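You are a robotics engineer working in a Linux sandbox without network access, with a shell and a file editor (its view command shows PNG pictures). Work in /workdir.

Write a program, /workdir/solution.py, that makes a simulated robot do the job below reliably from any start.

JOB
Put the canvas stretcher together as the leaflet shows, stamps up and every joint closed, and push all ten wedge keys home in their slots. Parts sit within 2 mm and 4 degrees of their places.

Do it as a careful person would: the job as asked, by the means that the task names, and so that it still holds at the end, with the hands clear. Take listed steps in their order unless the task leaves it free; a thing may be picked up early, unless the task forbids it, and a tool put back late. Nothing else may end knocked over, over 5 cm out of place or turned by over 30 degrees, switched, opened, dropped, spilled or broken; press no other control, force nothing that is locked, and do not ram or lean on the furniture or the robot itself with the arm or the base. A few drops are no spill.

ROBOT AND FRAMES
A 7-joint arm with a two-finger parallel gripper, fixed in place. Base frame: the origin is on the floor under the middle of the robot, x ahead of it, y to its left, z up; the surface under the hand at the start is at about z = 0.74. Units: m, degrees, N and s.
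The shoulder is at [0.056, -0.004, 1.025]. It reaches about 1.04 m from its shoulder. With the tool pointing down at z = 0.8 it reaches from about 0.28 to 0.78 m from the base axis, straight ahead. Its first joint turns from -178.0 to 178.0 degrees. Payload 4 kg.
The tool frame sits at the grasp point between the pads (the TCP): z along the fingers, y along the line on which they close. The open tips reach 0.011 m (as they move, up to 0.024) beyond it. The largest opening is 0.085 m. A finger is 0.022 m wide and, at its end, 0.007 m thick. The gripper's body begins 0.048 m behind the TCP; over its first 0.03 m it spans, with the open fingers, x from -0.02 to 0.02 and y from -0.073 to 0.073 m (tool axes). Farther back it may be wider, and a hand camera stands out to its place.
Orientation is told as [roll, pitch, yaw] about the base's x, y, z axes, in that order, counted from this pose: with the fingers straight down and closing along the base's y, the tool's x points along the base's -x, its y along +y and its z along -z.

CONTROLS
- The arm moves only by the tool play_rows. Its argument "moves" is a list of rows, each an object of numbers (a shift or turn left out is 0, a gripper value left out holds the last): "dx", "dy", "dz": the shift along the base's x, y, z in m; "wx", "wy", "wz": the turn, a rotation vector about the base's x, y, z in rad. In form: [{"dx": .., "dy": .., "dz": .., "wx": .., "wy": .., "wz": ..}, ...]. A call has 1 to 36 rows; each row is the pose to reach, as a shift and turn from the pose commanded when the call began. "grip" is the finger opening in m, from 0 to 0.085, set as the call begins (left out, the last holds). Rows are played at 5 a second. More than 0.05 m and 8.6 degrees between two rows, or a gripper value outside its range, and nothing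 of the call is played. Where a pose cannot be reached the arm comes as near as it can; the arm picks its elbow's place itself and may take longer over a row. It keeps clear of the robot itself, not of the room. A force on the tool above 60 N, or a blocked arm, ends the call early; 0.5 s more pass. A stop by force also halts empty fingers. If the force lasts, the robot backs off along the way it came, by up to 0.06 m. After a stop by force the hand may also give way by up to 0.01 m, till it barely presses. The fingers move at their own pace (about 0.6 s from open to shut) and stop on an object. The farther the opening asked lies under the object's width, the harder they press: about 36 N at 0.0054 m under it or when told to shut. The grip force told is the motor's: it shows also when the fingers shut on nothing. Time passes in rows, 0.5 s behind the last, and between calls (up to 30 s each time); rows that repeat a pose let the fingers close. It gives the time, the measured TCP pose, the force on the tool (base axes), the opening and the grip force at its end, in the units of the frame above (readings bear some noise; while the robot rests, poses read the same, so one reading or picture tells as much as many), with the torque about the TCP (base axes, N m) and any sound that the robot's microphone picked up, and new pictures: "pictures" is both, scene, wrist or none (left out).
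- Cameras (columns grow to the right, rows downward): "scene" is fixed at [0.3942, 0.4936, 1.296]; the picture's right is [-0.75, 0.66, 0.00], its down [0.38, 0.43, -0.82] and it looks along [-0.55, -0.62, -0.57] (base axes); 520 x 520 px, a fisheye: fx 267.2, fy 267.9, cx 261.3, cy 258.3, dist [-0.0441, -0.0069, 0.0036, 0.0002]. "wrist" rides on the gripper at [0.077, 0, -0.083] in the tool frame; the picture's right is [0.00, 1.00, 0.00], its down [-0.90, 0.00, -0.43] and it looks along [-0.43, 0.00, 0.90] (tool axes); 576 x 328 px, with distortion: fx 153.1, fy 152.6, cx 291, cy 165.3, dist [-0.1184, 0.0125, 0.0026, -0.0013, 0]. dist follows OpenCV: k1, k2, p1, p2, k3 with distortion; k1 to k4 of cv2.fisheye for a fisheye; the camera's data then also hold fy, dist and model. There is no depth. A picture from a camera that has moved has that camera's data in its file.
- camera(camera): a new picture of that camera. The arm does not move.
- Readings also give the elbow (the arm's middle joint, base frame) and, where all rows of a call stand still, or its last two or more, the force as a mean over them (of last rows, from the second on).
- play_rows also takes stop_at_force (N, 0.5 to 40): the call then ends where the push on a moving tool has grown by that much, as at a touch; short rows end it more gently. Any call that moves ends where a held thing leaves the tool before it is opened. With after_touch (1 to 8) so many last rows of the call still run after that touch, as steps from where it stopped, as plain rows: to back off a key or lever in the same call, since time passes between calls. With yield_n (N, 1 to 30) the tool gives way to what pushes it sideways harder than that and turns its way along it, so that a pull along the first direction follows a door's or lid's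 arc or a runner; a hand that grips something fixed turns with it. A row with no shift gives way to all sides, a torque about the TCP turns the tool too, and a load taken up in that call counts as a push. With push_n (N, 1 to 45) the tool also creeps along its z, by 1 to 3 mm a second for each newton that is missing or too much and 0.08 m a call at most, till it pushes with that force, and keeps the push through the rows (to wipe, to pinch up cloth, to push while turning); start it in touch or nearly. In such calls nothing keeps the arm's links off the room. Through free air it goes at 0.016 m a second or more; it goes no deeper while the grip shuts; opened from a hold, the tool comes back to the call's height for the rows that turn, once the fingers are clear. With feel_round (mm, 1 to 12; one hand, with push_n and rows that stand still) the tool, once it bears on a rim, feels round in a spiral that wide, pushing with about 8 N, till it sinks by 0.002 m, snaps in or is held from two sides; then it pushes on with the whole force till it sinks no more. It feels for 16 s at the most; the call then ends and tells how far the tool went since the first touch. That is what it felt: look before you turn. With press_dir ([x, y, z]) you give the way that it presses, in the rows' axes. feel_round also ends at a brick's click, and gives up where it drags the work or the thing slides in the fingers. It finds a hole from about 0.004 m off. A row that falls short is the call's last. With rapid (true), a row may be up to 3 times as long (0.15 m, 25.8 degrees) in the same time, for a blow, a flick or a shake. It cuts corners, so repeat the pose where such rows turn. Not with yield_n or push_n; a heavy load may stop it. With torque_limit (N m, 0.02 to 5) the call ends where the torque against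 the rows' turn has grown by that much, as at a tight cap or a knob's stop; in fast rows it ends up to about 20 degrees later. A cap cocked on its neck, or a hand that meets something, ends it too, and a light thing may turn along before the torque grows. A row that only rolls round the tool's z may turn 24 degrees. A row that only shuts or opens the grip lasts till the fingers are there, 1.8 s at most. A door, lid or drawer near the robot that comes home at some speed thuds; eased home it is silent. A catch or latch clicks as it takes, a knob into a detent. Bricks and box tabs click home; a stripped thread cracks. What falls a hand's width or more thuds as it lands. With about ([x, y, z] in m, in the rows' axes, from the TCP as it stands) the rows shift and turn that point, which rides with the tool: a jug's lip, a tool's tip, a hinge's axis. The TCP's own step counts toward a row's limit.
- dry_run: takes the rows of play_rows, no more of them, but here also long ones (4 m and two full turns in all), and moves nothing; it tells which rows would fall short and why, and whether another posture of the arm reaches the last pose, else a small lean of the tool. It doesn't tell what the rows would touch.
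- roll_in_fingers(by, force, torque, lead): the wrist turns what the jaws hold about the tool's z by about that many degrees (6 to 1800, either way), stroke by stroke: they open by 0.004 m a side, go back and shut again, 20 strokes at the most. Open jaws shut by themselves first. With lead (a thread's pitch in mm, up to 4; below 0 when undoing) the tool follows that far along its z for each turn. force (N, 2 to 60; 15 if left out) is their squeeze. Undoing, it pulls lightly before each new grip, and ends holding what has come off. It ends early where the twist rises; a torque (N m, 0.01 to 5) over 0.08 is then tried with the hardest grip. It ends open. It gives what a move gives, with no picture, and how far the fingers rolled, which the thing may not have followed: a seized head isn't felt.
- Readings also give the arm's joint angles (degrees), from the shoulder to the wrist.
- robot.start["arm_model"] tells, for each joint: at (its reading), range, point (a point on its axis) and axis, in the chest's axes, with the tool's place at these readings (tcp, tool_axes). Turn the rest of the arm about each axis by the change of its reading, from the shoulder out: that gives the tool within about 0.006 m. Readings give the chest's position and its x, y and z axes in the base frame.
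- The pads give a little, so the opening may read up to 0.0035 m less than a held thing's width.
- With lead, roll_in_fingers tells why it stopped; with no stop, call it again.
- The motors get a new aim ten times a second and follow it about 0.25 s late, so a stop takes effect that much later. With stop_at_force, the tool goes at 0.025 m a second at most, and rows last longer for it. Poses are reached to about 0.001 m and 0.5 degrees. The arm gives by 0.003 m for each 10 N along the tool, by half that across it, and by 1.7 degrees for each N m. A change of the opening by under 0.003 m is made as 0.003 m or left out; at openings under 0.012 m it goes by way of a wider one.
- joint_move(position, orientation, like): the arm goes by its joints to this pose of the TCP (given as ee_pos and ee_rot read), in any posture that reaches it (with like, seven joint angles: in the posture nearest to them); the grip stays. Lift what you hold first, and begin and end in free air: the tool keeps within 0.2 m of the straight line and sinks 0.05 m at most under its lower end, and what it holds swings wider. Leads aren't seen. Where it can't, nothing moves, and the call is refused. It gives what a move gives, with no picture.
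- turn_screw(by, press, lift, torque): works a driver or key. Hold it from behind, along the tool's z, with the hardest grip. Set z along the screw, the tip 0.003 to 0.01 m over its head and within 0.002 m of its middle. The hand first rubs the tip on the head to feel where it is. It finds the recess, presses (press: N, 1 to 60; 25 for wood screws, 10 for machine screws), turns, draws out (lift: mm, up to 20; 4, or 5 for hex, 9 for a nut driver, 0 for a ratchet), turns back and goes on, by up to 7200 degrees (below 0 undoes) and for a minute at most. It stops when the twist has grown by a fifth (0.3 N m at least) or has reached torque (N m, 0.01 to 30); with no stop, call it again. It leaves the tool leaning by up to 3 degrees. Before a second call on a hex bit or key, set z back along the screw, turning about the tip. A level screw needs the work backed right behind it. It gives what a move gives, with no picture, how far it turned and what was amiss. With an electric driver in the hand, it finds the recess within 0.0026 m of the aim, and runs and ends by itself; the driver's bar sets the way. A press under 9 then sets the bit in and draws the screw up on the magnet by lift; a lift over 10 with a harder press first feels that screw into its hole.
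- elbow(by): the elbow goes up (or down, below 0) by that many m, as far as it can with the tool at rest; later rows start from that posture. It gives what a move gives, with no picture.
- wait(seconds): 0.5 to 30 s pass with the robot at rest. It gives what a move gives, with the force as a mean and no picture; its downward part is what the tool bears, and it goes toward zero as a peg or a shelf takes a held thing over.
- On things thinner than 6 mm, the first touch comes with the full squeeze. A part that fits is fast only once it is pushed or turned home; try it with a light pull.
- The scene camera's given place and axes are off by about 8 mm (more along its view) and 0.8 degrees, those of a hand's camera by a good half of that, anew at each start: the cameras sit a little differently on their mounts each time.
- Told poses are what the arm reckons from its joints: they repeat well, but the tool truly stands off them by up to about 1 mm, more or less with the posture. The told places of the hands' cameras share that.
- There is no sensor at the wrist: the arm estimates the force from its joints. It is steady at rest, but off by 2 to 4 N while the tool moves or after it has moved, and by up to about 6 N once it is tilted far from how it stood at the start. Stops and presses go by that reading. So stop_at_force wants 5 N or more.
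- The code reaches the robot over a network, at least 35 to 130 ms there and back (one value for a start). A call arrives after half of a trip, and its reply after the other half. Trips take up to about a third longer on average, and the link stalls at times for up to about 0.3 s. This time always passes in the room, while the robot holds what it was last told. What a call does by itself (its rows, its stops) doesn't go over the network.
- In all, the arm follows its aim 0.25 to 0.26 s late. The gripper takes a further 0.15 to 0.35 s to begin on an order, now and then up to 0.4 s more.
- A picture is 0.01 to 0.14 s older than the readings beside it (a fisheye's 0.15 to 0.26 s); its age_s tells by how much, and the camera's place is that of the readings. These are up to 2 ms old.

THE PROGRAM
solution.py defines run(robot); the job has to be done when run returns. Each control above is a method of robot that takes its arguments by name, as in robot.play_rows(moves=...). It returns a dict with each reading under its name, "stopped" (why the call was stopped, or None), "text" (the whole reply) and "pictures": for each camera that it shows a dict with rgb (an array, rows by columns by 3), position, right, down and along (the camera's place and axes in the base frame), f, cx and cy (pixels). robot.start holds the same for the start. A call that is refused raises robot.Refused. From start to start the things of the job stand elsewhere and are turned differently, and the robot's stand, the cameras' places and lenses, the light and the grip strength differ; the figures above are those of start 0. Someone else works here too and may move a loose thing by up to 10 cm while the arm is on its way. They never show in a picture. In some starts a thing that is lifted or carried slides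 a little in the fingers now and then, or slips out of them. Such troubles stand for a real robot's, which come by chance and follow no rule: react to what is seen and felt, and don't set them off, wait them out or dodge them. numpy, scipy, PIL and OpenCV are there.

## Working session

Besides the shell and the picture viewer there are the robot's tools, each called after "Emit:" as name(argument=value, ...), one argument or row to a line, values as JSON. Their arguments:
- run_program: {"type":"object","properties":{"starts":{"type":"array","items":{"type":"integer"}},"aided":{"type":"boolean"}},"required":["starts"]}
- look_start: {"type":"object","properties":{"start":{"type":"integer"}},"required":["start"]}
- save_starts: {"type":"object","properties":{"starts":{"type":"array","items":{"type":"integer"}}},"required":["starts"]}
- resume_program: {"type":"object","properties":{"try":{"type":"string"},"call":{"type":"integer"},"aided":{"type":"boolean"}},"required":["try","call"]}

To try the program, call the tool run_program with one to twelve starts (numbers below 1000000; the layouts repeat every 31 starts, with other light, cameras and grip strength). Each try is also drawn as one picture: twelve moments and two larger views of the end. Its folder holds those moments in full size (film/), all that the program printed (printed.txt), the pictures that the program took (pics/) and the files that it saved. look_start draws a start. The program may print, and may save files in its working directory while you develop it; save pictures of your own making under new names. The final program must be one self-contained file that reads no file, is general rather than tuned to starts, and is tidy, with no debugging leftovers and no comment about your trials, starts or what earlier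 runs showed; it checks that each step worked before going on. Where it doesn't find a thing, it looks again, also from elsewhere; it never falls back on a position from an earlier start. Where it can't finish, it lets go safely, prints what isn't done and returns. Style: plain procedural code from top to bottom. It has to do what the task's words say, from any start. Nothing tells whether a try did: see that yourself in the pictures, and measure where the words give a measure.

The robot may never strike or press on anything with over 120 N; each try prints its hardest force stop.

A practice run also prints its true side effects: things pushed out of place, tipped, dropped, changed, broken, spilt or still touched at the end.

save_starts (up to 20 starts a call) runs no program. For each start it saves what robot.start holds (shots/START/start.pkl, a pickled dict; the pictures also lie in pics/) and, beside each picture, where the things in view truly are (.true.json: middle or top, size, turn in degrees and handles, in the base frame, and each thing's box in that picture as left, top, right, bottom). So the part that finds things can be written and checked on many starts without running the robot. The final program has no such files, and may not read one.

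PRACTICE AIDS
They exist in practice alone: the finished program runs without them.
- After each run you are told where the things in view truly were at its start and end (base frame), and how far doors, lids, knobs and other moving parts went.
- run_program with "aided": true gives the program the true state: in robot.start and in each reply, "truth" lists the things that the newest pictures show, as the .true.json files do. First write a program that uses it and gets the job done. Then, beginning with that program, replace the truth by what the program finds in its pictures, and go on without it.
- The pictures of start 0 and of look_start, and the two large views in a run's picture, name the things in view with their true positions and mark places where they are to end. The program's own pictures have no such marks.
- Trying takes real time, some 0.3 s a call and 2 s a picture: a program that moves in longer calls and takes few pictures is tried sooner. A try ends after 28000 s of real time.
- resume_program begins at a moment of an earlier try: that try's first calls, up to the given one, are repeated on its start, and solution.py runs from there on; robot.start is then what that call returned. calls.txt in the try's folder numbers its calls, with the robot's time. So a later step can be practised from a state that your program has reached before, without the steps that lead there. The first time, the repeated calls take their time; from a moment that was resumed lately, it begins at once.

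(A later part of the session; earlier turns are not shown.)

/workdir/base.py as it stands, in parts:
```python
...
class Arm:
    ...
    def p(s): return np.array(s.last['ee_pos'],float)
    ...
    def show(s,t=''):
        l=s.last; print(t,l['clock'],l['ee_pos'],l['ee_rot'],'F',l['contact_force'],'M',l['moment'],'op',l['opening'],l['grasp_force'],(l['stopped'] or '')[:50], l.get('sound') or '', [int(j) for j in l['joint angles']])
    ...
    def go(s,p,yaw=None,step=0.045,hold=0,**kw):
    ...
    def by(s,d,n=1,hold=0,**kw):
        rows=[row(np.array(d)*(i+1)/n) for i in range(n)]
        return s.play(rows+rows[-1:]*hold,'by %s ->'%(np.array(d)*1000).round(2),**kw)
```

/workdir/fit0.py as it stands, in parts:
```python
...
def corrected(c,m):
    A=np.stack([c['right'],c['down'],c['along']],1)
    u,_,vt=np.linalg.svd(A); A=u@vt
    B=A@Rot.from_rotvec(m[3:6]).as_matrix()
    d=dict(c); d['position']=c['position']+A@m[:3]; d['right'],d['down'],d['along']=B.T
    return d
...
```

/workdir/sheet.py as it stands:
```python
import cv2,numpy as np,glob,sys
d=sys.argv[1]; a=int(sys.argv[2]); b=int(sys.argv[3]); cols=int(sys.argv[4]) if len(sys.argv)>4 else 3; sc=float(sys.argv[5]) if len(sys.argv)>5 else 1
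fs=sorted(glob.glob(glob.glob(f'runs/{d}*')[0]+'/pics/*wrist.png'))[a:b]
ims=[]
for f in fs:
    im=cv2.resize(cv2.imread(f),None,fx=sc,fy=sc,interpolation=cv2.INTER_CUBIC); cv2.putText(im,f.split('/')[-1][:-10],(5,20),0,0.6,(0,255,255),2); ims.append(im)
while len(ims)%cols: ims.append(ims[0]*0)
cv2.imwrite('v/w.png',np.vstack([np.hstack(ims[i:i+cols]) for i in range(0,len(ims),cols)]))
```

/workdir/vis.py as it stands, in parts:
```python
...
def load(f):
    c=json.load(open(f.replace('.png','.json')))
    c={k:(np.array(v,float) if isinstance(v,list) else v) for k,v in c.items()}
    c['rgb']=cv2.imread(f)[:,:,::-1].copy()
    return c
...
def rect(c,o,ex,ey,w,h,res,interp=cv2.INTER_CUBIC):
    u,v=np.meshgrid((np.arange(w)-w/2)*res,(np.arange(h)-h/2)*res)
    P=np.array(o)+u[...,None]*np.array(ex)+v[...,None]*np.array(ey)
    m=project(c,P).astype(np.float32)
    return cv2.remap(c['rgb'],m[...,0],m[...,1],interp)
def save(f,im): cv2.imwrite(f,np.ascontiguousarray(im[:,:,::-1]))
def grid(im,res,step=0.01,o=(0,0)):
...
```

View /workdir/v/w.png

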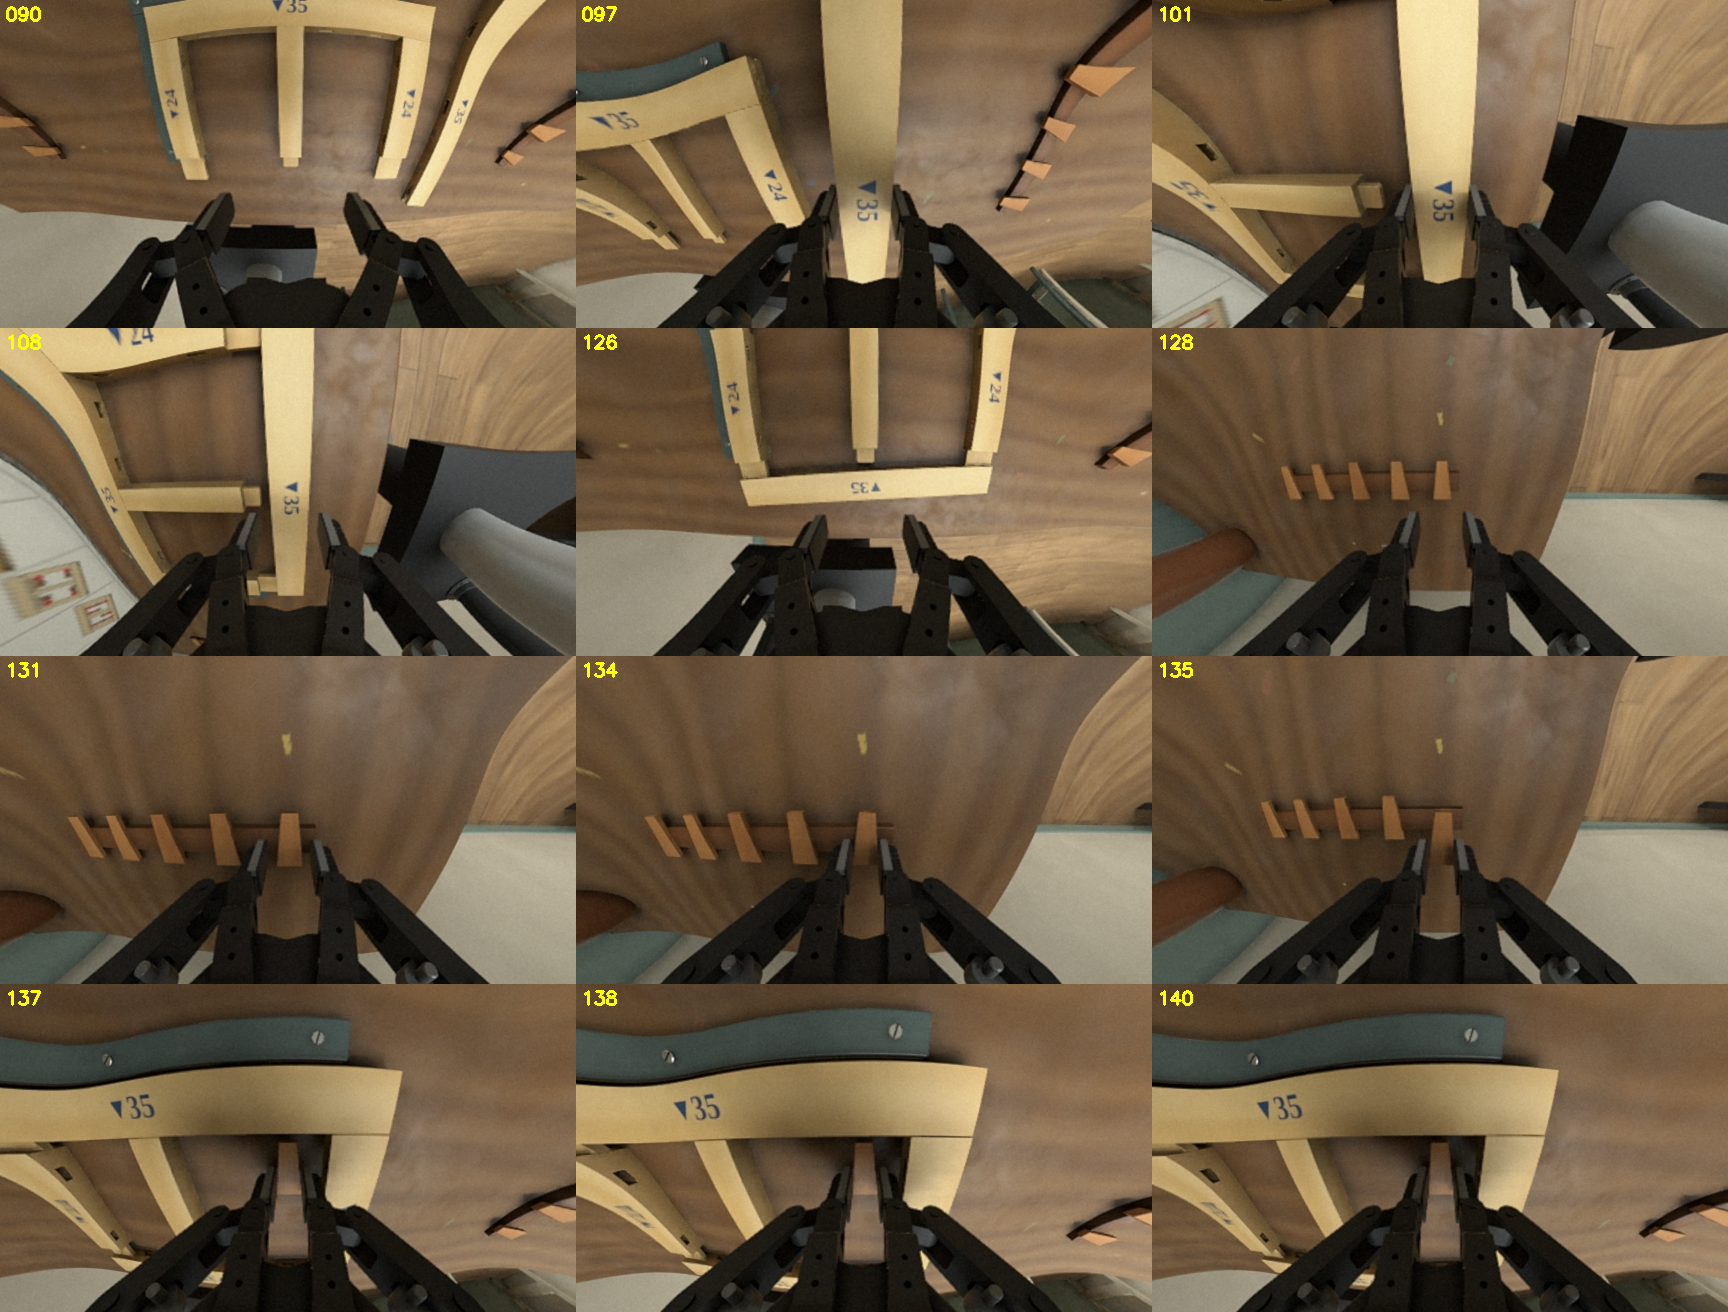

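```bash
cd /workdir; cat > m4.py <<'EOF'
from fit0 import *
x=np.load('m1.npy')
L=lambda i: corrected(load(f'runs/006_start1/pics/{i:03d}_wrist.png'),x[:6])
out=[]
for i in (101,108):
    out.append(grid(rect(L(i),[0.45,-0.0855,0.75],[1,0,0],[0,0,-1],1500,300,0.00015),0.00015,0.01,o=(0.45,0)))
for i in (90,126):
    out.append(grid(rect(L(i),[0.40,-0.07,0.76],[0,-1,0],[-1,0,0],1500,500,0.00026),0.00026,0.02,o=(0.07,-0.40)))
save('v/a.png',np.vstack(out))
EOF
python3 m4.py
```

```text
(no output)
```

View /workdir/v/a.png

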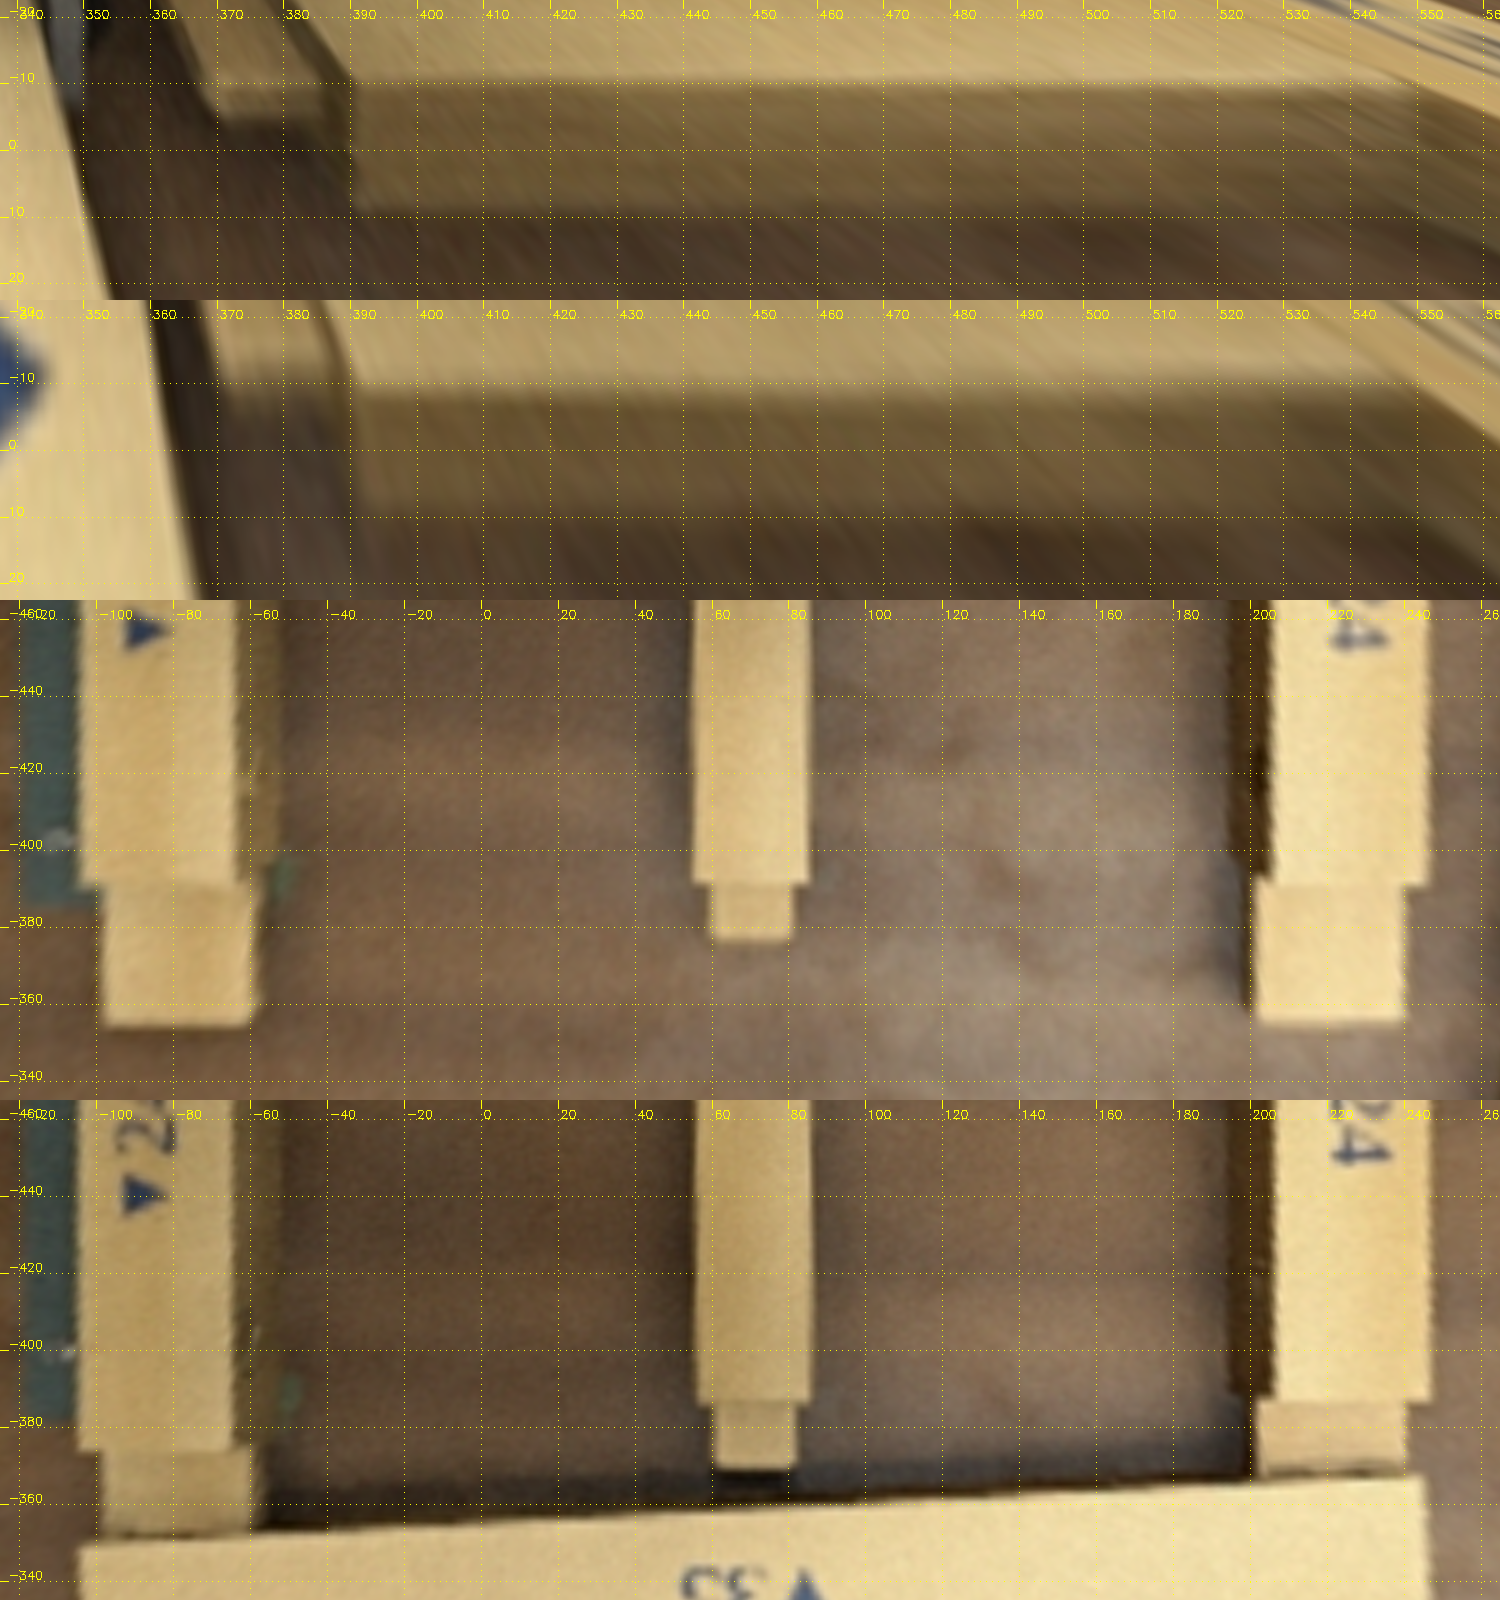

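```bash
cd /workdir; grep -n "122.7" runs/006*/calls.txt; cat base.py > solution.py; cat >> solution.py <<'EOF'
CAM=np.array([0.077,0,-0.083])
def run(robot):
    a=Arm(robot); a.show()
    a.by([-0.02,0,0],2); a.by([0,0,0.06],2)
    a.go([0.31,-0.07,0.80],180,grip=0.0,pictures='wrist',hold=3)
    a.go([0.38,-0.05,0.80],90,pictures='wrist')
    a.go([0.38,-0.09,0.80],90,pictures='wrist')
    for x,y in ((0.57,-0.07),(0.535,-0.07),(0.405,-0.07),(0.405,0.085),(0.405,-0.225),(0.353,-0.07)):
        a.go([x,y,0.80],90); a.go([x,y,0.787],90); a.by([0,0,-0.008],2,stop_at_force=5); a.by([0,0,-0.001],hold=1); a.by([0,0,0.015])
    a.go([0.38,-0.05,0.80],90,pictures='wrist')
    a.go([0.30,-0.0707,0.81],180,grip=0.06); a.go([0.30,-0.0707,0.763],180)
    a.by([0.018,0,0],3)
    for k in range(4): a.by([0.003,0,0],hold=1)
    a.by([-0.02,0,0],2); a.by([0,0,0.06],2,pictures='wrist')
EOF
```

```text
97:97 122.7 s play_rows
```

Emit:
resume_program(
  try="006_start1",
  call=97,
  aided=true,
)

```text
start 1: the program ran to its end; ended at 171 s after 45 calls; force stops 0; side effects: none; picture: runs/007_start1/film.png
truly, at the start (base frame, m): short stretcher bar middle [0.407, 0.026, 0.75], turned 18.0 degrees; short stretcher bar middle [0.449, -0.415, 0.75], turned 6.0 degrees; crossbar middle [0.38, 0.249, 0.75], turned -98.0 degrees; long stretcher bar middle [0.469, -0.324, 0.75], turned 172.0 degrees; wedge key middle [0.413, 0.407, 0.751], turned 180.0 degrees; wedge key middle [0.396, -0.511, 0.751], turned -20.0 degrees; wedge key middle [0.465, 0.407, 0.751], turned 180.0 degrees; wedge key middle [0.445, -0.528, 0.751], turned -20.0 degrees; wedge key middle [0.517, 0.407, 0.751], turned 180.0 degrees; wedge key middle [0.494, -0.546, 0.751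], turned -20.0 degrees; wedge key middle [0.569, 0.407, 0.751], turned 180.0 degrees; wedge key middle [0.543, -0.564, 0.751], turned -20.0 degrees; wedge key middle [0.621, 0.407, 0.751], turned 180.0 degrees; wedge key middle [0.591, -0.581, 0.751], turned -20.0 degrees; long stretcher bar middle [0.57, -0.07, 0.75], turned -90.0 degrees; leaflet middle [0.81, 0.028, 0.873], turned -89.0 degrees
truly, at the end (base frame, m): short stretcher bar middle [0.47, 0.084, 0.75], turned 0.0 degrees; short stretcher bar middle [0.47, -0.227, 0.75], turned -180.0 degrees; crossbar middle [0.471, -0.07, 0.75], turned 0.0 degrees; long stretcher bar middle [0.353, -0.071, 0.75], turned 90.0 degrees; wedge key middle [0.413, 0.407, 0.751], turned 180.0 degrees; wedge key middle [0.396, -0.511, 0.751], turned -20.0 degrees; wedge key middle [0.465, 0.407, 0.751], turned 180.0 degrees; wedge key middle [0.445, -0.528, 0.751], turned -20.0 degrees; wedge key middle [0.517, 0.407, 0.751], turned 180.0 degrees; wedge key middle [0.494, -0.546, 0.751], turned -20.0 degrees; wedge key middle [0.569, 0.407, 0.751], turned 180.0 degrees; wedge key middle [0.543, -0.564, 0.751], turned -20.0 degrees; wedge key middle [0.621, 0.407, 0.751], turned 180.0 degrees; wedge key middle [0.591, -0.581, 0.751], turned -20.0 degrees; long stretcher bar middle [0.57, -0.071, 0.75], turned -90.0 degrees
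.7   [-19, 35, 19, 112, -19, 35, -38]
go [ 0.353 -0.07   0.8  ] 90.0 -> 155.9 [0.3523, -0.0707, 0.8003] [-0.2, 0.5, 90.1] F [0.1, 0.1, -0.8] M [0.26, 0.21, -0.04] op 0.0 13.8   [2, 26, 20, 133, -22, 22, -53]
go [ 0.353 -0.07   0.787] 90.0 -> 156.6 [0.3528, -0.0696, 0.7872] [0.0, -0.3, 90.1] F [1.1, 0.1, -1.1] M [-0.01, 0.21, -0.07] op 0.0 14.0   [0, 29, 17, 133, -24, 20, -50]
by [ 0.  0. -8.] -> 157.8 [0.3539, -0.0696, 0.7831] [-0.1, -0.3, 90.1] F [0.9, -0.4, -1.0] M [0.16, 0.18, 0.08] op 0.0 13.9 stopped in row 2: the force on the tool changed by  [-1, 29, 16, 133, -25, 19, -50]
by [ 0.  0. -1.] -> 158.7 [0.354, -0.0696, 0.783] [-0.1, -0.2, 90.1] F [0.5, -0.2, 2.0] M [0.13, 0.16, 0.08] op 0.0 15.9   [-1, 29, 16, 133, -25, 19, -50]
by [ 0.  0. 15.] -> 159.5 [0.3531, -0.0694, 0.7966] [-0.1, -0.3, 90.1] F [0.7, -0.3, -0.5] M [0.15, 0.24, -0.08] op 0.0 13.4   [0, 27, 18, 133, -23, 22, -51]
go [ 0.38 -0.05  0.8 ] 90.0 -> 160.3 [0.3802, -0.0501, 0.8005] [0.0, -0.2, 90.1] F [-1.1, -0.9, -0.3] M [0.24, -0.29, -0.04] op 0.0 13.5   [6, 28, 20, 128, -23, 26, -57]
go [ 0.3    -0.0707  0.81  ] 180.0 -> 163.1 [0.3, -0.0703, 0.8096] [0.1, 0.0, 180.0] F [-0.4, 0.8, -1.1] M [0.09, 0.12, -0.19] op 0.0609 0.0   [-19, 21, -4, 140, 5, 18, 11]
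go [ 0.3    -0.0707  0.763 ] 180.0 -> 164.0 [0.2995, -0.0706, 0.7631] [0.1, -0.1, 179.8] F [0.7, 1.0, -0.3] M [0.01, 0.31, -0.02] op 0.0609 0.0   [-17, 31, -1, 142, 6, 6, 9]
by [18.  0.  0.] -> 165.1 [0.3179, -0.071, 0.7636] [0.1, -0.1, 179.7] F [0.6, 0.5, -0.5] M [-0.23, 0.12, -0.01] op 0.0609 0.0   [-16, 31, -1, 139, 6, 8, 9]
by [3. 0. 0.] -> 166.1 [0.3211, -0.0711, 0.7632] [0.1, -0.1, 179.8] F [0.9, 0.8, -0.9] M [-0.23, 0.19, -0.08] op 0.0609 0.0   [-16, 31, -1, 139, 6, 9, 9]
by [3. 0. 0.] -> 167.0 [0.322, -0.0706, 0.7634] [0.1, -0.2, 179.8] F [-2.6, 0.9, -0.1] M [-0.21, 0.16, -0.05] op 0.0609 0.2   [-16, 31, -1, 138, 5, 9, 8]
by [3. 0. 0.] -> 168.0 [0.322, -0.0705, 0.7634] [0.0, -0.3, 179.8] F [-6.6, -0.5, 0.9] M [-0.21, 0.2, 0.0] op 0.0609 0.6   [-16, 31, -1, 138, 5, 9, 9]
by [3. 0. 0.] -> 168.9 [0.3221, -0.0705, 0.7634] [-0.1, -0.6, 179.8] F [-11.0, -0.5, 2.3] M [-0.18, 0.21, 0.02] op 0.0609 0.2   [-16, 31, -1, 138, 5, 10, 9]
by [-20.   0.   0.] -> 169.9 [0.31, -0.0712, 0.7634] [0.0, 0.3, 179.8] F [0.3, 0.4, -0.9] M [0.16, 0.03, 0.0] op 0.0609 0.0   [-17, 31, -1, 141, 6, 7, 9]
by [ 0.  0. 60.] -> 171.0 [0.3094, -0.0712, 0.8233] [0.1, 0.3, 179.8] F [0.1, 0.6, -0.4] M [0.04, 0.13, -0.11] op 0.0609 0.0   [-20, 19, -5, 138, 4, 22, 11]
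```

```bash
cd /workdir; cut -c1-130 runs/007*/printed.txt | grep -v '^go' ; python3 sheet.py 007 -4 100 2 1.5; tail -1 runs/007*/calls.txt | cut -c1-100
```

```text
 122.7 [0.3223, -0.0698, 0.7634] [-0.1, -0.6, 179.9] F [-7.7, -0.1, 1.4] M [-0.06, 0.23, -0.09] op 0.0609 0.2   [-17, 31, -2, 138,
by [-20.   0.   0.] -> 123.6 [0.3078, -0.0711, 0.7633] [0.0, 0.0, 179.9] F [1.1, 0.7, -0.6] M [0.11, 0.24, -0.13] op 0.0605 0.0   
by [ 0.  0. 60.] -> 124.6 [0.3079, -0.0713, 0.8235] [0.1, 0.1, 179.9] F [-0.5, 0.5, -1.0] M [-0.04, 0.01, -0.16] op 0.0605 0.1   [
by [ 0.  0. -8.] -> 132.7 [0.5699, -0.0705, 0.7819] [-0.1, 0.3, 90.1] F [-2.2, -0.6, 4.3] M [0.09, 0.06, 0.05] op 0.0 15.7   [4, 4
by [ 0.  0. -1.] -> 133.7 [0.5699, -0.0705, 0.7819] [-0.1, 0.2, 90.1] F [-2.5, -0.3, 6.2] M [0.08, 0.06, 0.07] op 0.0 15.9   [4, 4
by [ 0.  0. 15.] -> 134.4 [0.5695, -0.0699, 0.7931] [-0.4, 0.2, 90.1] F [0.4, -0.5, -1.1] M [0.09, 0.22, 0.02] op 0.0 13.9   [4, 4
by [ 0.  0. -8.] -> 137.1 [0.5357, -0.0708, 0.7823] [0.2, 0.0, 89.7] F [0.5, -0.2, 0.8] M [0.03, 0.18, 0.22] op 0.0 15.7 stopped i
by [ 0.  0. -1.] -> 138.0 [0.5352, -0.0709, 0.7823] [0.1, 0.0, 89.8] F [1.8, 0.1, 2.8] M [0.07, 0.15, 0.23] op 0.0 14.1   [4, 43, 
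by [ 0.  0. 15.] -> 138.8 [0.535, -0.0709, 0.796] [0.2, 0.0, 89.7] F [1.0, 0.0, 0.1] M [0.17, 0.24, -0.04] op 0.0 13.9   [4, 41, 2
by [ 0.  0. -8.] -> 142.0 [0.4059, -0.0704, 0.7828] [0.1, -0.1, 90.3] F [1.2, -0.9, 1.0] M [0.32, 0.36, 0.19] op 0.0 16.1 stopped 
by [ 0.  0. -1.] -> 143.0 [0.4061, -0.0704, 0.7827] [0.1, 0.0, 90.3] F [1.2, -0.9, 3.7] M [0.27, 0.37, 0.2] op 0.0 16.2   [1, 33, 
by [ 0.  0. 15.] -> 143.7 [0.4057, -0.07, 0.7969] [-0.1, -0.1, 90.3] F [0.1, -1.2, 0.2] M [0.29, -0.09, -0.06] op 0.0 13.8   [2, 3
by [ 0.  0. -8.] -> 147.1 [0.405, 0.0844, 0.7826] [-0.1, 0.0, 89.7] F [0.4, -0.6, 0.0] M [0.26, 0.14, 0.11] op 0.0 15.2 stopped in
by [ 0.  0. -1.] -> 148.1 [0.405, 0.0845, 0.7826] [-0.1, 0.0, 89.8] F [0.1, -0.7, 2.7] M [0.24, 0.12, 0.16] op 0.0 16.1   [28, 33,
by [ 0.  0. 15.] -> 148.8 [0.4045, 0.0843, 0.7966] [-0.1, 0.0, 89.7] F [0.1, -1.1, -0.6] M [0.32, 0.25, 0.02] op 0.0 14.2   [29, 3
by [ 0.  0. -8.] -> 152.8 [0.4048, -0.2242, 0.7826] [0.5, 0.0, 90.2] F [0.1, 0.2, 0.2] M [-0.03, 0.2, 0.0] op 0.0 14.1 stopped in 
by [ 0.  0. -1.] -> 153.8 [0.405, -0.2244, 0.7825] [0.4, 0.0, 90.2] F [0.0, 0.2, 2.8] M [-0.02, 0.23, 0.03] op 0.0 13.7   [-20, 37
by [ 0.  0. 15.] -> 154.5 [0.4053, -0.224, 0.7961] [0.4, 0.0, 90.2] F [-0.3, -0.1, -0.8] M [0.1, -0.01, -0.07] op 0.0 13.7   [-19,
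by [ 0.  0. -8.] -> 157.8 [0.3539, -0.0696, 0.7831] [-0.1, -0.3, 90.1] F [0.9, -0.4, -1.0] M [0.16, 0.18, 0.08] op 0.0 13.9 stoppe
by [ 0.  0. -1.] -> 158.7 [0.354, -0.0696, 0.783] [-0.1, -0.2, 90.1] F [0.5, -0.2, 2.0] M [0.13, 0.16, 0.08] op 0.0 15.9   [-1, 29
by [ 0.  0. 15.] -> 159.5 [0.3531, -0.0694, 0.7966] [-0.1, -0.3, 90.1] F [0.7, -0.3, -0.5] M [0.15, 0.24, -0.08] op 0.0 13.4   [0,
by [18.  0.  0.] -> 165.1 [0.3179, -0.071, 0.7636] [0.1, -0.1, 179.7] F [0.6, 0.5, -0.5] M [-0.23, 0.12, -0.01] op 0.0609 0.0   [-
by [3. 0. 0.] -> 166.1 [0.3211, -0.0711, 0.7632] [0.1, -0.1, 179.8] F [0.9, 0.8, -0.9] M [-0.23, 0.19, -0.08] op 0.0609 0.0   [-16
by [3. 0. 0.] -> 167.0 [0.322, -0.0706, 0.7634] [0.1, -0.2, 179.8] F [-2.6, 0.9, -0.1] M [-0.21, 0.16, -0.05] op 0.0609 0.2   [-16
by [3. 0. 0.] -> 168.0 [0.322, -0.0705, 0.7634] [0.0, -0.3, 179.8] F [-6.6, -0.5, 0.9] M [-0.21, 0.2, 0.0] op 0.0609 0.6   [-16, 3
by [3. 0. 0.] -> 168.9 [0.3221, -0.0705, 0.7634] [-0.1, -0.6, 179.8] F [-11.0, -0.5, 2.3] M [-0.18, 0.21, 0.02] op 0.0609 0.2   [-
by [-20.   0.   0.] -> 169.9 [0.31, -0.0712, 0.7634] [0.0, 0.3, 179.8] F [0.3, 0.4, -0.9] M [0.16, 0.03, 0.0] op 0.0609 0.0   [-17
by [ 0.  0. 60.] -> 171.0 [0.3094, -0.0712, 0.8233] [0.1, 0.3, 179.8] F [0.1, 0.6, -0.4] M [0.04, 0.13, -0.11] op 0.0609 0.0   [-2
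142 171.0 s play_rows
```

View /workdir/v/w.png

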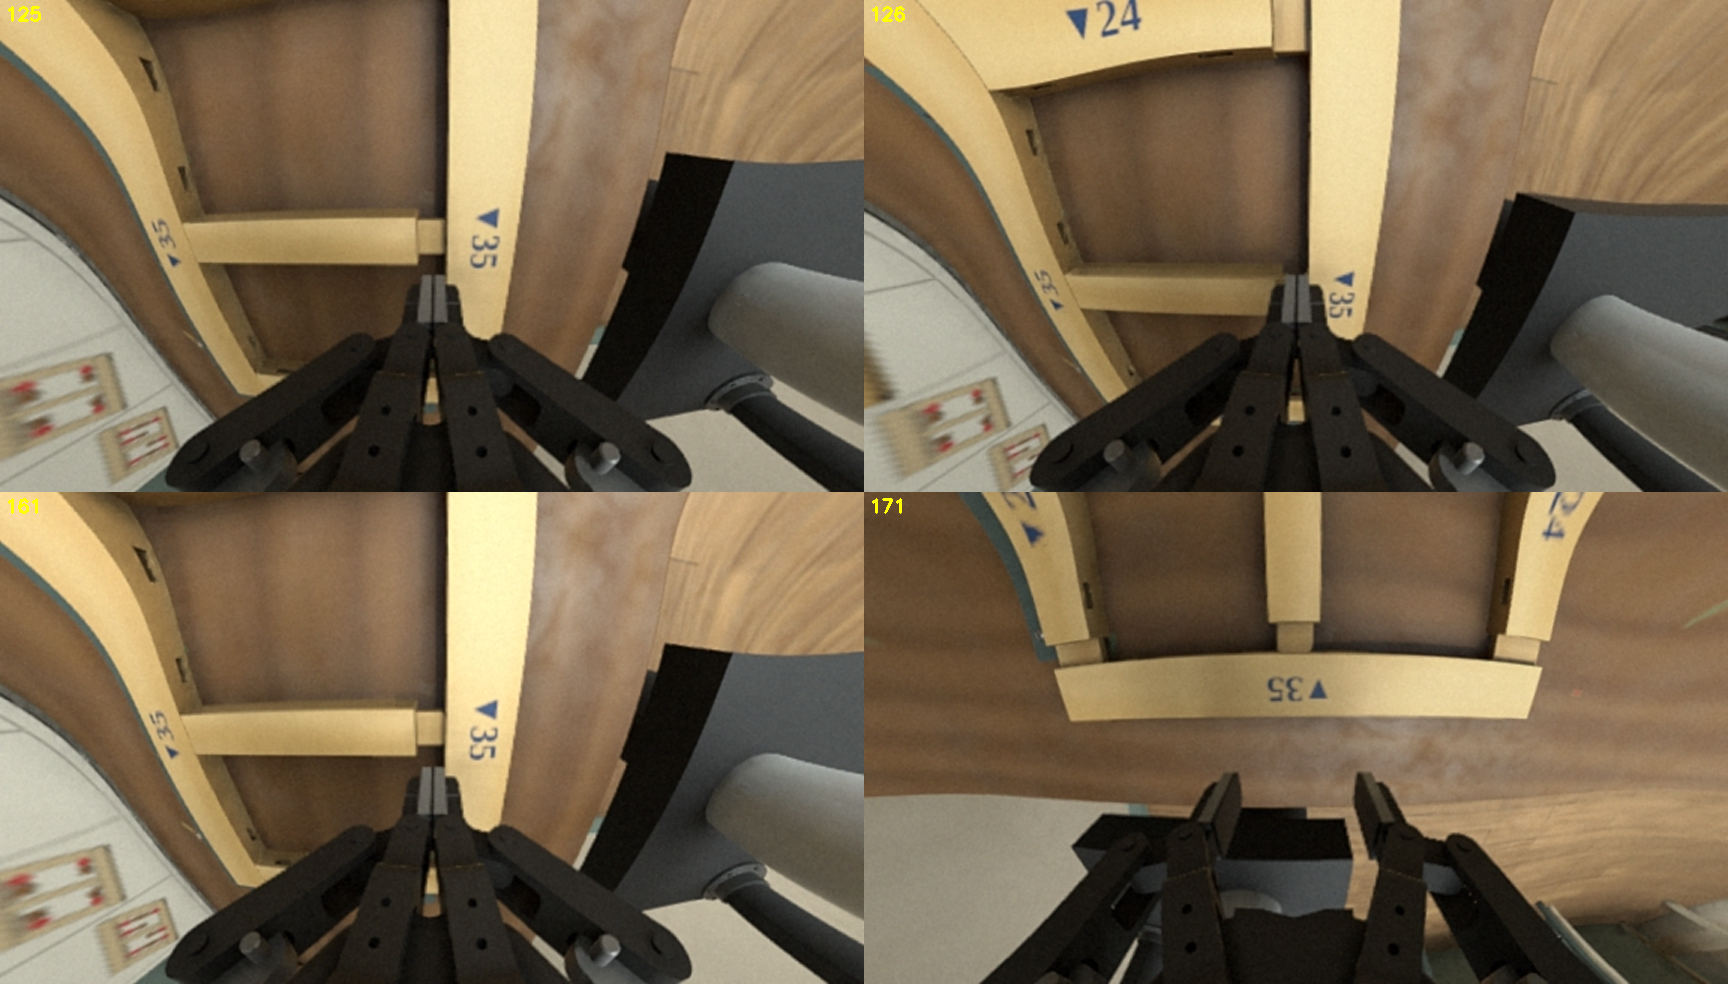

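```bash
cd /workdir; cat base.py > solution.py; cat >> solution.py <<'EOF'
def run(robot):
    a=Arm(robot); a.show()
    a.by([-0.003,0,0])
    for d in (1,1,1,1,-1,-1,-1,-1,-1,-1,-1,-1,1,1,1,1): a.by([0,d*0.001,0])
    for k in range(8):
        a.by([0.003,0,0],hold=1)
        if a.last['contact_force'][0]<-15: break
    a.by([-0.03,0,0],2); a.by([0,0,0.06],2,pictures='wrist')
EOF
```

```text
(no output)
```

Emit:
resume_program(
  try="006_start1",
  call=97,
  aided=true,
)

```text
start 1: the program ran to its end; ended at 141 s after 23 calls; force stops 0; side effects: none; picture: runs/008_start1/film.png
truly, at the start (base frame, m): short stretcher bar middle [0.407, 0.026, 0.75], turned 18.0 degrees; short stretcher bar middle [0.449, -0.415, 0.75], turned 6.0 degrees; crossbar middle [0.38, 0.249, 0.75], turned -98.0 degrees; long stretcher bar middle [0.469, -0.324, 0.75], turned 172.0 degrees; wedge key middle [0.413, 0.407, 0.751], turned 180.0 degrees; wedge key middle [0.396, -0.511, 0.751], turned -20.0 degrees; wedge key middle [0.465, 0.407, 0.751], turned 180.0 degrees; wedge key middle [0.445, -0.528, 0.751], turned -20.0 degrees; wedge key middle [0.517, 0.407, 0.751], turned 180.0 degrees; wedge key middle [0.494, -0.546, 0.751], turned -20.0 degrees; wedge key middle [0.569, 0.407, 0.751], turned 180.0 degrees; wedge key middle [0.543, -0.564, 0.751], turned -20.0 degrees; wedge key middle [0.621, 0.407, 0.751], turned 180.0 degrees; wedge key middle [0.591, -0.581, 0.751], turned -20.0 degrees; long stretcher bar middle [0.57, -0.07, 0.75], turned -90.0 degrees; leaflet middle [0.81, 0.028, 0.873], turned -89.0 degrees
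truly, at the end (base frame, m): short stretcher bar middle [0.47, 0.085, 0.75], turned 0.0 degrees; short stretcher bar middle [0.47, -0.228, 0.75], turned -179.0 degrees; crossbar middle [0.471, -0.07, 0.75], turned 0.0 degrees; long stretcher bar middle [0.353, -0.071, 0.75], turned 90.0 degrees; wedge key middle [0.413, 0.407, 0.751], turned 180.0 degrees; wedge key middle [0.396, -0.511, 0.751], turned -20.0 degrees; wedge key middle [0.465, 0.407, 0.751], turned 180.0 degrees; wedge key middle [0.445, -0.528, 0.751], turned -20.0 degrees; wedge key middle [0.517, 0.407, 0.751], turned 180.0 degrees; wedge key middle [0.494, -0.546, 0.751], turned -20.0 degrees; wedge key middle [0.569, 0.407, 0.751], turned 180.0 degrees; wedge key middle [0.543, -0.564, 0.751], turned -20.0 degrees; wedge key middle [0.621, 0.407, 0.751], turned 180.0 degrees; wedge key middle [0.591, -0.581, 0.751], turned -20.0 degrees; long stretcher bar middle [0.57, -0.071, 0.75], turned -90.0 degrees
 0. -1.  0.] -> 128.7 [0.3222, -0.069, 0.7625] [-0.1, -0.3, -179.9] F [-1.9, 1.4, 0.4] M [-0.07, 0.33, -0.11] op 0.0609 0.1   [-17, 31, -2, 138, 8, 9, 6]
by [ 0. -1.  0.] -> 129.5 [0.3224, -0.07, 0.763] [-0.1, -0.3, -180.0] F [-1.8, 0.9, -0.6] M [0.0, 0.38, -0.1] op 0.0605 0.2   [-17, 31, -2, 138, 8, 10, 6]
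by [ 0. -1.  0.] -> 130.2 [0.3224, -0.0708, 0.7627] [-0.1, -0.3, -179.9] F [-1.8, 1.4, 0.5] M [-0.02, 0.39, -0.14] op 0.0609 0.2   [-17, 31, -2, 138, 8, 9, 6]
by [ 0. -1.  0.] -> 131.0 [0.3223, -0.0713, 0.7626] [-0.1, -0.3, -179.9] F [-2.0, 1.8, 0.9] M [0.02, 0.38, -0.11] op 0.0609 0.7   [-17, 31, -2, 138, 8, 9, 6]
by [ 0. -1.  0.] -> 131.7 [0.322, -0.0729, 0.7625] [-0.1, -0.3, -179.9] F [-2.4, 1.7, 0.9] M [0.05, 0.35, -0.14] op 0.0609 0.7   [-18, 32, -3, 138, 9, 9, 6]
by [ 0. -1.  0.] -> 132.5 [0.3219, -0.0743, 0.7631] [-0.1, -0.4, -179.9] F [-3.3, 0.6, 0.8] M [-0.04, 0.35, -0.14] op 0.0609 0.4   [-18, 31, -3, 138, 9, 10, 6]
by [0. 1. 0.] -> 133.2 [0.3221, -0.0729, 0.7628] [-0.1, -0.3, -180.0] F [-3.3, 0.3, 0.4] M [0.07, 0.21, -0.14] op 0.0609 0.4   [-18, 32, -2, 138, 9, 9, 6]
by [0. 1. 0.] -> 134.0 [0.3221, -0.0729, 0.7628] [-0.1, -0.3, -180.0] F [-3.3, 0.3, 0.9] M [0.08, 0.23, -0.12] op 0.0609 0.2   [-18, 32, -2, 138, 9, 10, 6]
by [0. 1. 0.] -> 134.7 [0.3222, -0.0712, 0.7629] [-0.1, -0.3, 180.0] F [-3.3, -0.6, 0.9] M [0.08, 0.25, -0.07] op 0.0609 0.1   [-17, 32, -2, 138, 8, 9, 6]
by [0. 1. 0.] -> 135.5 [0.3221, -0.0705, 0.7626] [-0.1, -0.3, 180.0] F [-3.5, -0.6, 0.6] M [0.04, 0.25, -0.1] op 0.0609 0.6   [-17, 32, -2, 138, 8, 9, 6]
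by [3. 0. 0.] -> 136.4 [0.3222, -0.07, 0.7626] [-0.1, -0.6, 180.0] F [-7.0, 0.3, 1.3] M [0.03, 0.22, -0.13] op 0.0609 0.5   [-17, 32, -2, 138, 8, 10, 6]
by [3. 0. 0.] -> 137.4 [0.3223, -0.0698, 0.7627] [-0.2, -0.9, -180.0] F [-10.4, 0.4, 0.9] M [-0.07, 0.2, -0.07] op 0.0609 0.0   [-17, 32, -3, 138, 8, 11, 6]
by [3. 0. 0.] -> 138.3 [0.3224, -0.0697, 0.7627] [-0.2, -1.2, -180.0] F [-14.5, -1.3, 2.1] M [-0.04, 0.18, -0.03] op 0.0609 0.3   [-17, 32, -3, 137, 8, 11, 6]
by [3. 0. 0.] -> 139.3 [0.3224, -0.0697, 0.7623] [-0.3, -1.4, -179.9] F [-19.1, -1.3, 4.3] M [0.0, 0.13, 0.02] op 0.0609 0.4   [-17, 32, -3, 137, 8, 11, 6]
by [-30.   0.   0.] -> 140.2 [0.3067, -0.0706, 0.7636] [0.0, 0.0, 179.9] F [1.1, 0.7, 0.0] M [0.16, 0.42, 0.12] op 0.0605 0.1   [-18, 31, -2, 141, 9, 7, 6]
by [ 0.  0. 60.] -> 141.3 [0.3066, -0.0712, 0.8235] [0.1, 0.0, 179.9] F [0.4, 0.1, -1.1] M [0.14, 0.03, -0.03] op 0.0605 0.0   [-22, 19, -7, 138, 6, 22, 9]
```

```bash
cd /workdir; cut -c1-110 runs/008*/printed.txt | grep -v '^go' ; tail -1 runs/008*/calls.txt | cut -c1-100
```

```text
 122.7 [0.3223, -0.0698, 0.7634] [-0.1, -0.6, 179.9] F [-7.7, -0.1, 1.4] M [-0.06, 0.23, -0.09] op 0.0609 0.2 
by [-3.  0.  0.] -> 123.4 [0.3223, -0.0703, 0.7632] [-0.1, -0.4, -180.0] F [-4.0, 0.1, 1.2] M [0.03, 0.21, -0.
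by [0. 1. 0.] -> 124.2 [0.3223, -0.0694, 0.7631] [-0.1, -0.3, 180.0] F [-3.3, 0.1, 0.6] M [-0.02, 0.21, -0.02]
by [0. 1. 0.] -> 125.0 [0.322, -0.0686, 0.7631] [-0.1, -0.3, 180.0] F [-3.0, 0.1, 0.8] M [-0.07, 0.22, -0.09] 
by [0. 1. 0.] -> 125.7 [0.3221, -0.0679, 0.763] [-0.1, -0.3, 180.0] F [-2.8, -0.1, 0.7] M [-0.08, 0.25, -0.1] 
by [0. 1. 0.] -> 126.5 [0.3221, -0.0674, 0.7629] [-0.1, -0.3, 179.9] F [-2.9, -0.7, 0.5] M [-0.1, 0.26, -0.1] 
by [ 0. -1.  0.] -> 127.2 [0.3221, -0.0674, 0.7629] [-0.1, -0.3, 179.9] F [-2.9, -0.6, 0.6] M [-0.11, 0.26, -0
by [ 0. -1.  0.] -> 128.0 [0.3222, -0.0681, 0.7628] [-0.1, -0.4, -180.0] F [-3.2, 1.1, 0.6] M [-0.06, 0.26, -0
by [ 0. -1.  0.] -> 128.7 [0.3222, -0.069, 0.7625] [-0.1, -0.3, -179.9] F [-1.9, 1.4, 0.4] M [-0.07, 0.33, -0.
by [ 0. -1.  0.] -> 129.5 [0.3224, -0.07, 0.763] [-0.1, -0.3, -180.0] F [-1.8, 0.9, -0.6] M [0.0, 0.38, -0.1] 
by [ 0. -1.  0.] -> 130.2 [0.3224, -0.0708, 0.7627] [-0.1, -0.3, -179.9] F [-1.8, 1.4, 0.5] M [-0.02, 0.39, -0
by [ 0. -1.  0.] -> 131.0 [0.3223, -0.0713, 0.7626] [-0.1, -0.3, -179.9] F [-2.0, 1.8, 0.9] M [0.02, 0.38, -0.
by [ 0. -1.  0.] -> 131.7 [0.322, -0.0729, 0.7625] [-0.1, -0.3, -179.9] F [-2.4, 1.7, 0.9] M [0.05, 0.35, -0.1
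by [ 0. -1.  0.] -> 132.5 [0.3219, -0.0743, 0.7631] [-0.1, -0.4, -179.9] F [-3.3, 0.6, 0.8] M [-0.04, 0.35, -0
by [0. 1. 0.] -> 133.2 [0.3221, -0.0729, 0.7628] [-0.1, -0.3, -180.0] F [-3.3, 0.3, 0.4] M [0.07, 0.21, -0.14]
by [0. 1. 0.] -> 134.0 [0.3221, -0.0729, 0.7628] [-0.1, -0.3, -180.0] F [-3.3, 0.3, 0.9] M [0.08, 0.23, -0.12]
by [0. 1. 0.] -> 134.7 [0.3222, -0.0712, 0.7629] [-0.1, -0.3, 180.0] F [-3.3, -0.6, 0.9] M [0.08, 0.25, -0.07]
by [0. 1. 0.] -> 135.5 [0.3221, -0.0705, 0.7626] [-0.1, -0.3, 180.0] F [-3.5, -0.6, 0.6] M [0.04, 0.25, -0.1] 
by [3. 0. 0.] -> 136.4 [0.3222, -0.07, 0.7626] [-0.1, -0.6, 180.0] F [-7.0, 0.3, 1.3] M [0.03, 0.22, -0.13] op
by [3. 0. 0.] -> 137.4 [0.3223, -0.0698, 0.7627] [-0.2, -0.9, -180.0] F [-10.4, 0.4, 0.9] M [-0.07, 0.2, -0.07
by [3. 0. 0.] -> 138.3 [0.3224, -0.0697, 0.7627] [-0.2, -1.2, -180.0] F [-14.5, -1.3, 2.1] M [-0.04, 0.18, -0.
by [3. 0. 0.] -> 139.3 [0.3224, -0.0697, 0.7623] [-0.3, -1.4, -179.9] F [-19.1, -1.3, 4.3] M [0.0, 0.13, 0.02]
by [-30.   0.   0.] -> 140.2 [0.3067, -0.0706, 0.7636] [0.0, 0.0, 179.9] F [1.1, 0.7, 0.0] M [0.16, 0.42, 0.12
by [ 0.  0. 60.] -> 141.3 [0.3066, -0.0712, 0.8235] [0.1, 0.0, 179.9] F [0.4, 0.1, -1.1] M [0.14, 0.03, -0.03]
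120 141.3 s play_rows
```

```bash
cd /workdir; cat base.py > solution.py; cat >> solution.py <<'EOF'
def run(robot):
    a=Arm(robot); a.show()
    a.by([-0.02,0,0],2); a.by([0,0,0.06],2)
    a.go([0.353,-0.115,0.81],90,grip=0.052); a.go([0.353,-0.115,0.766],90); a.go([0.353,-0.115,0.766],90); a.by([0,0,0],hold=4,grip=0.0)
    y0=a.p[1]
    for d in (0.7,1.4,2.1,-0.7,-1.4):
        a.by([-0.004,0,0]); a.by([0,y0+d*0.001-a.p[1],0]); a.by([0.008,0,0],4,hold=1)
        if a.p[0]>0.3555: break
        a.by([-0.004,0,0])
    for k in range(12):
        a.by([0.003,0,0],hold=1)
        if a.last['contact_force'][0]<-12: break
    a.by([-0.008,0,0],2);a.by([-0.008,0,0],2,hold=1)
    a.by([0,0,0],hold=3,grip=0.052); a.by([0,0,0.06],2,pictures='wrist')
EOF
```

```text
(no output)
```

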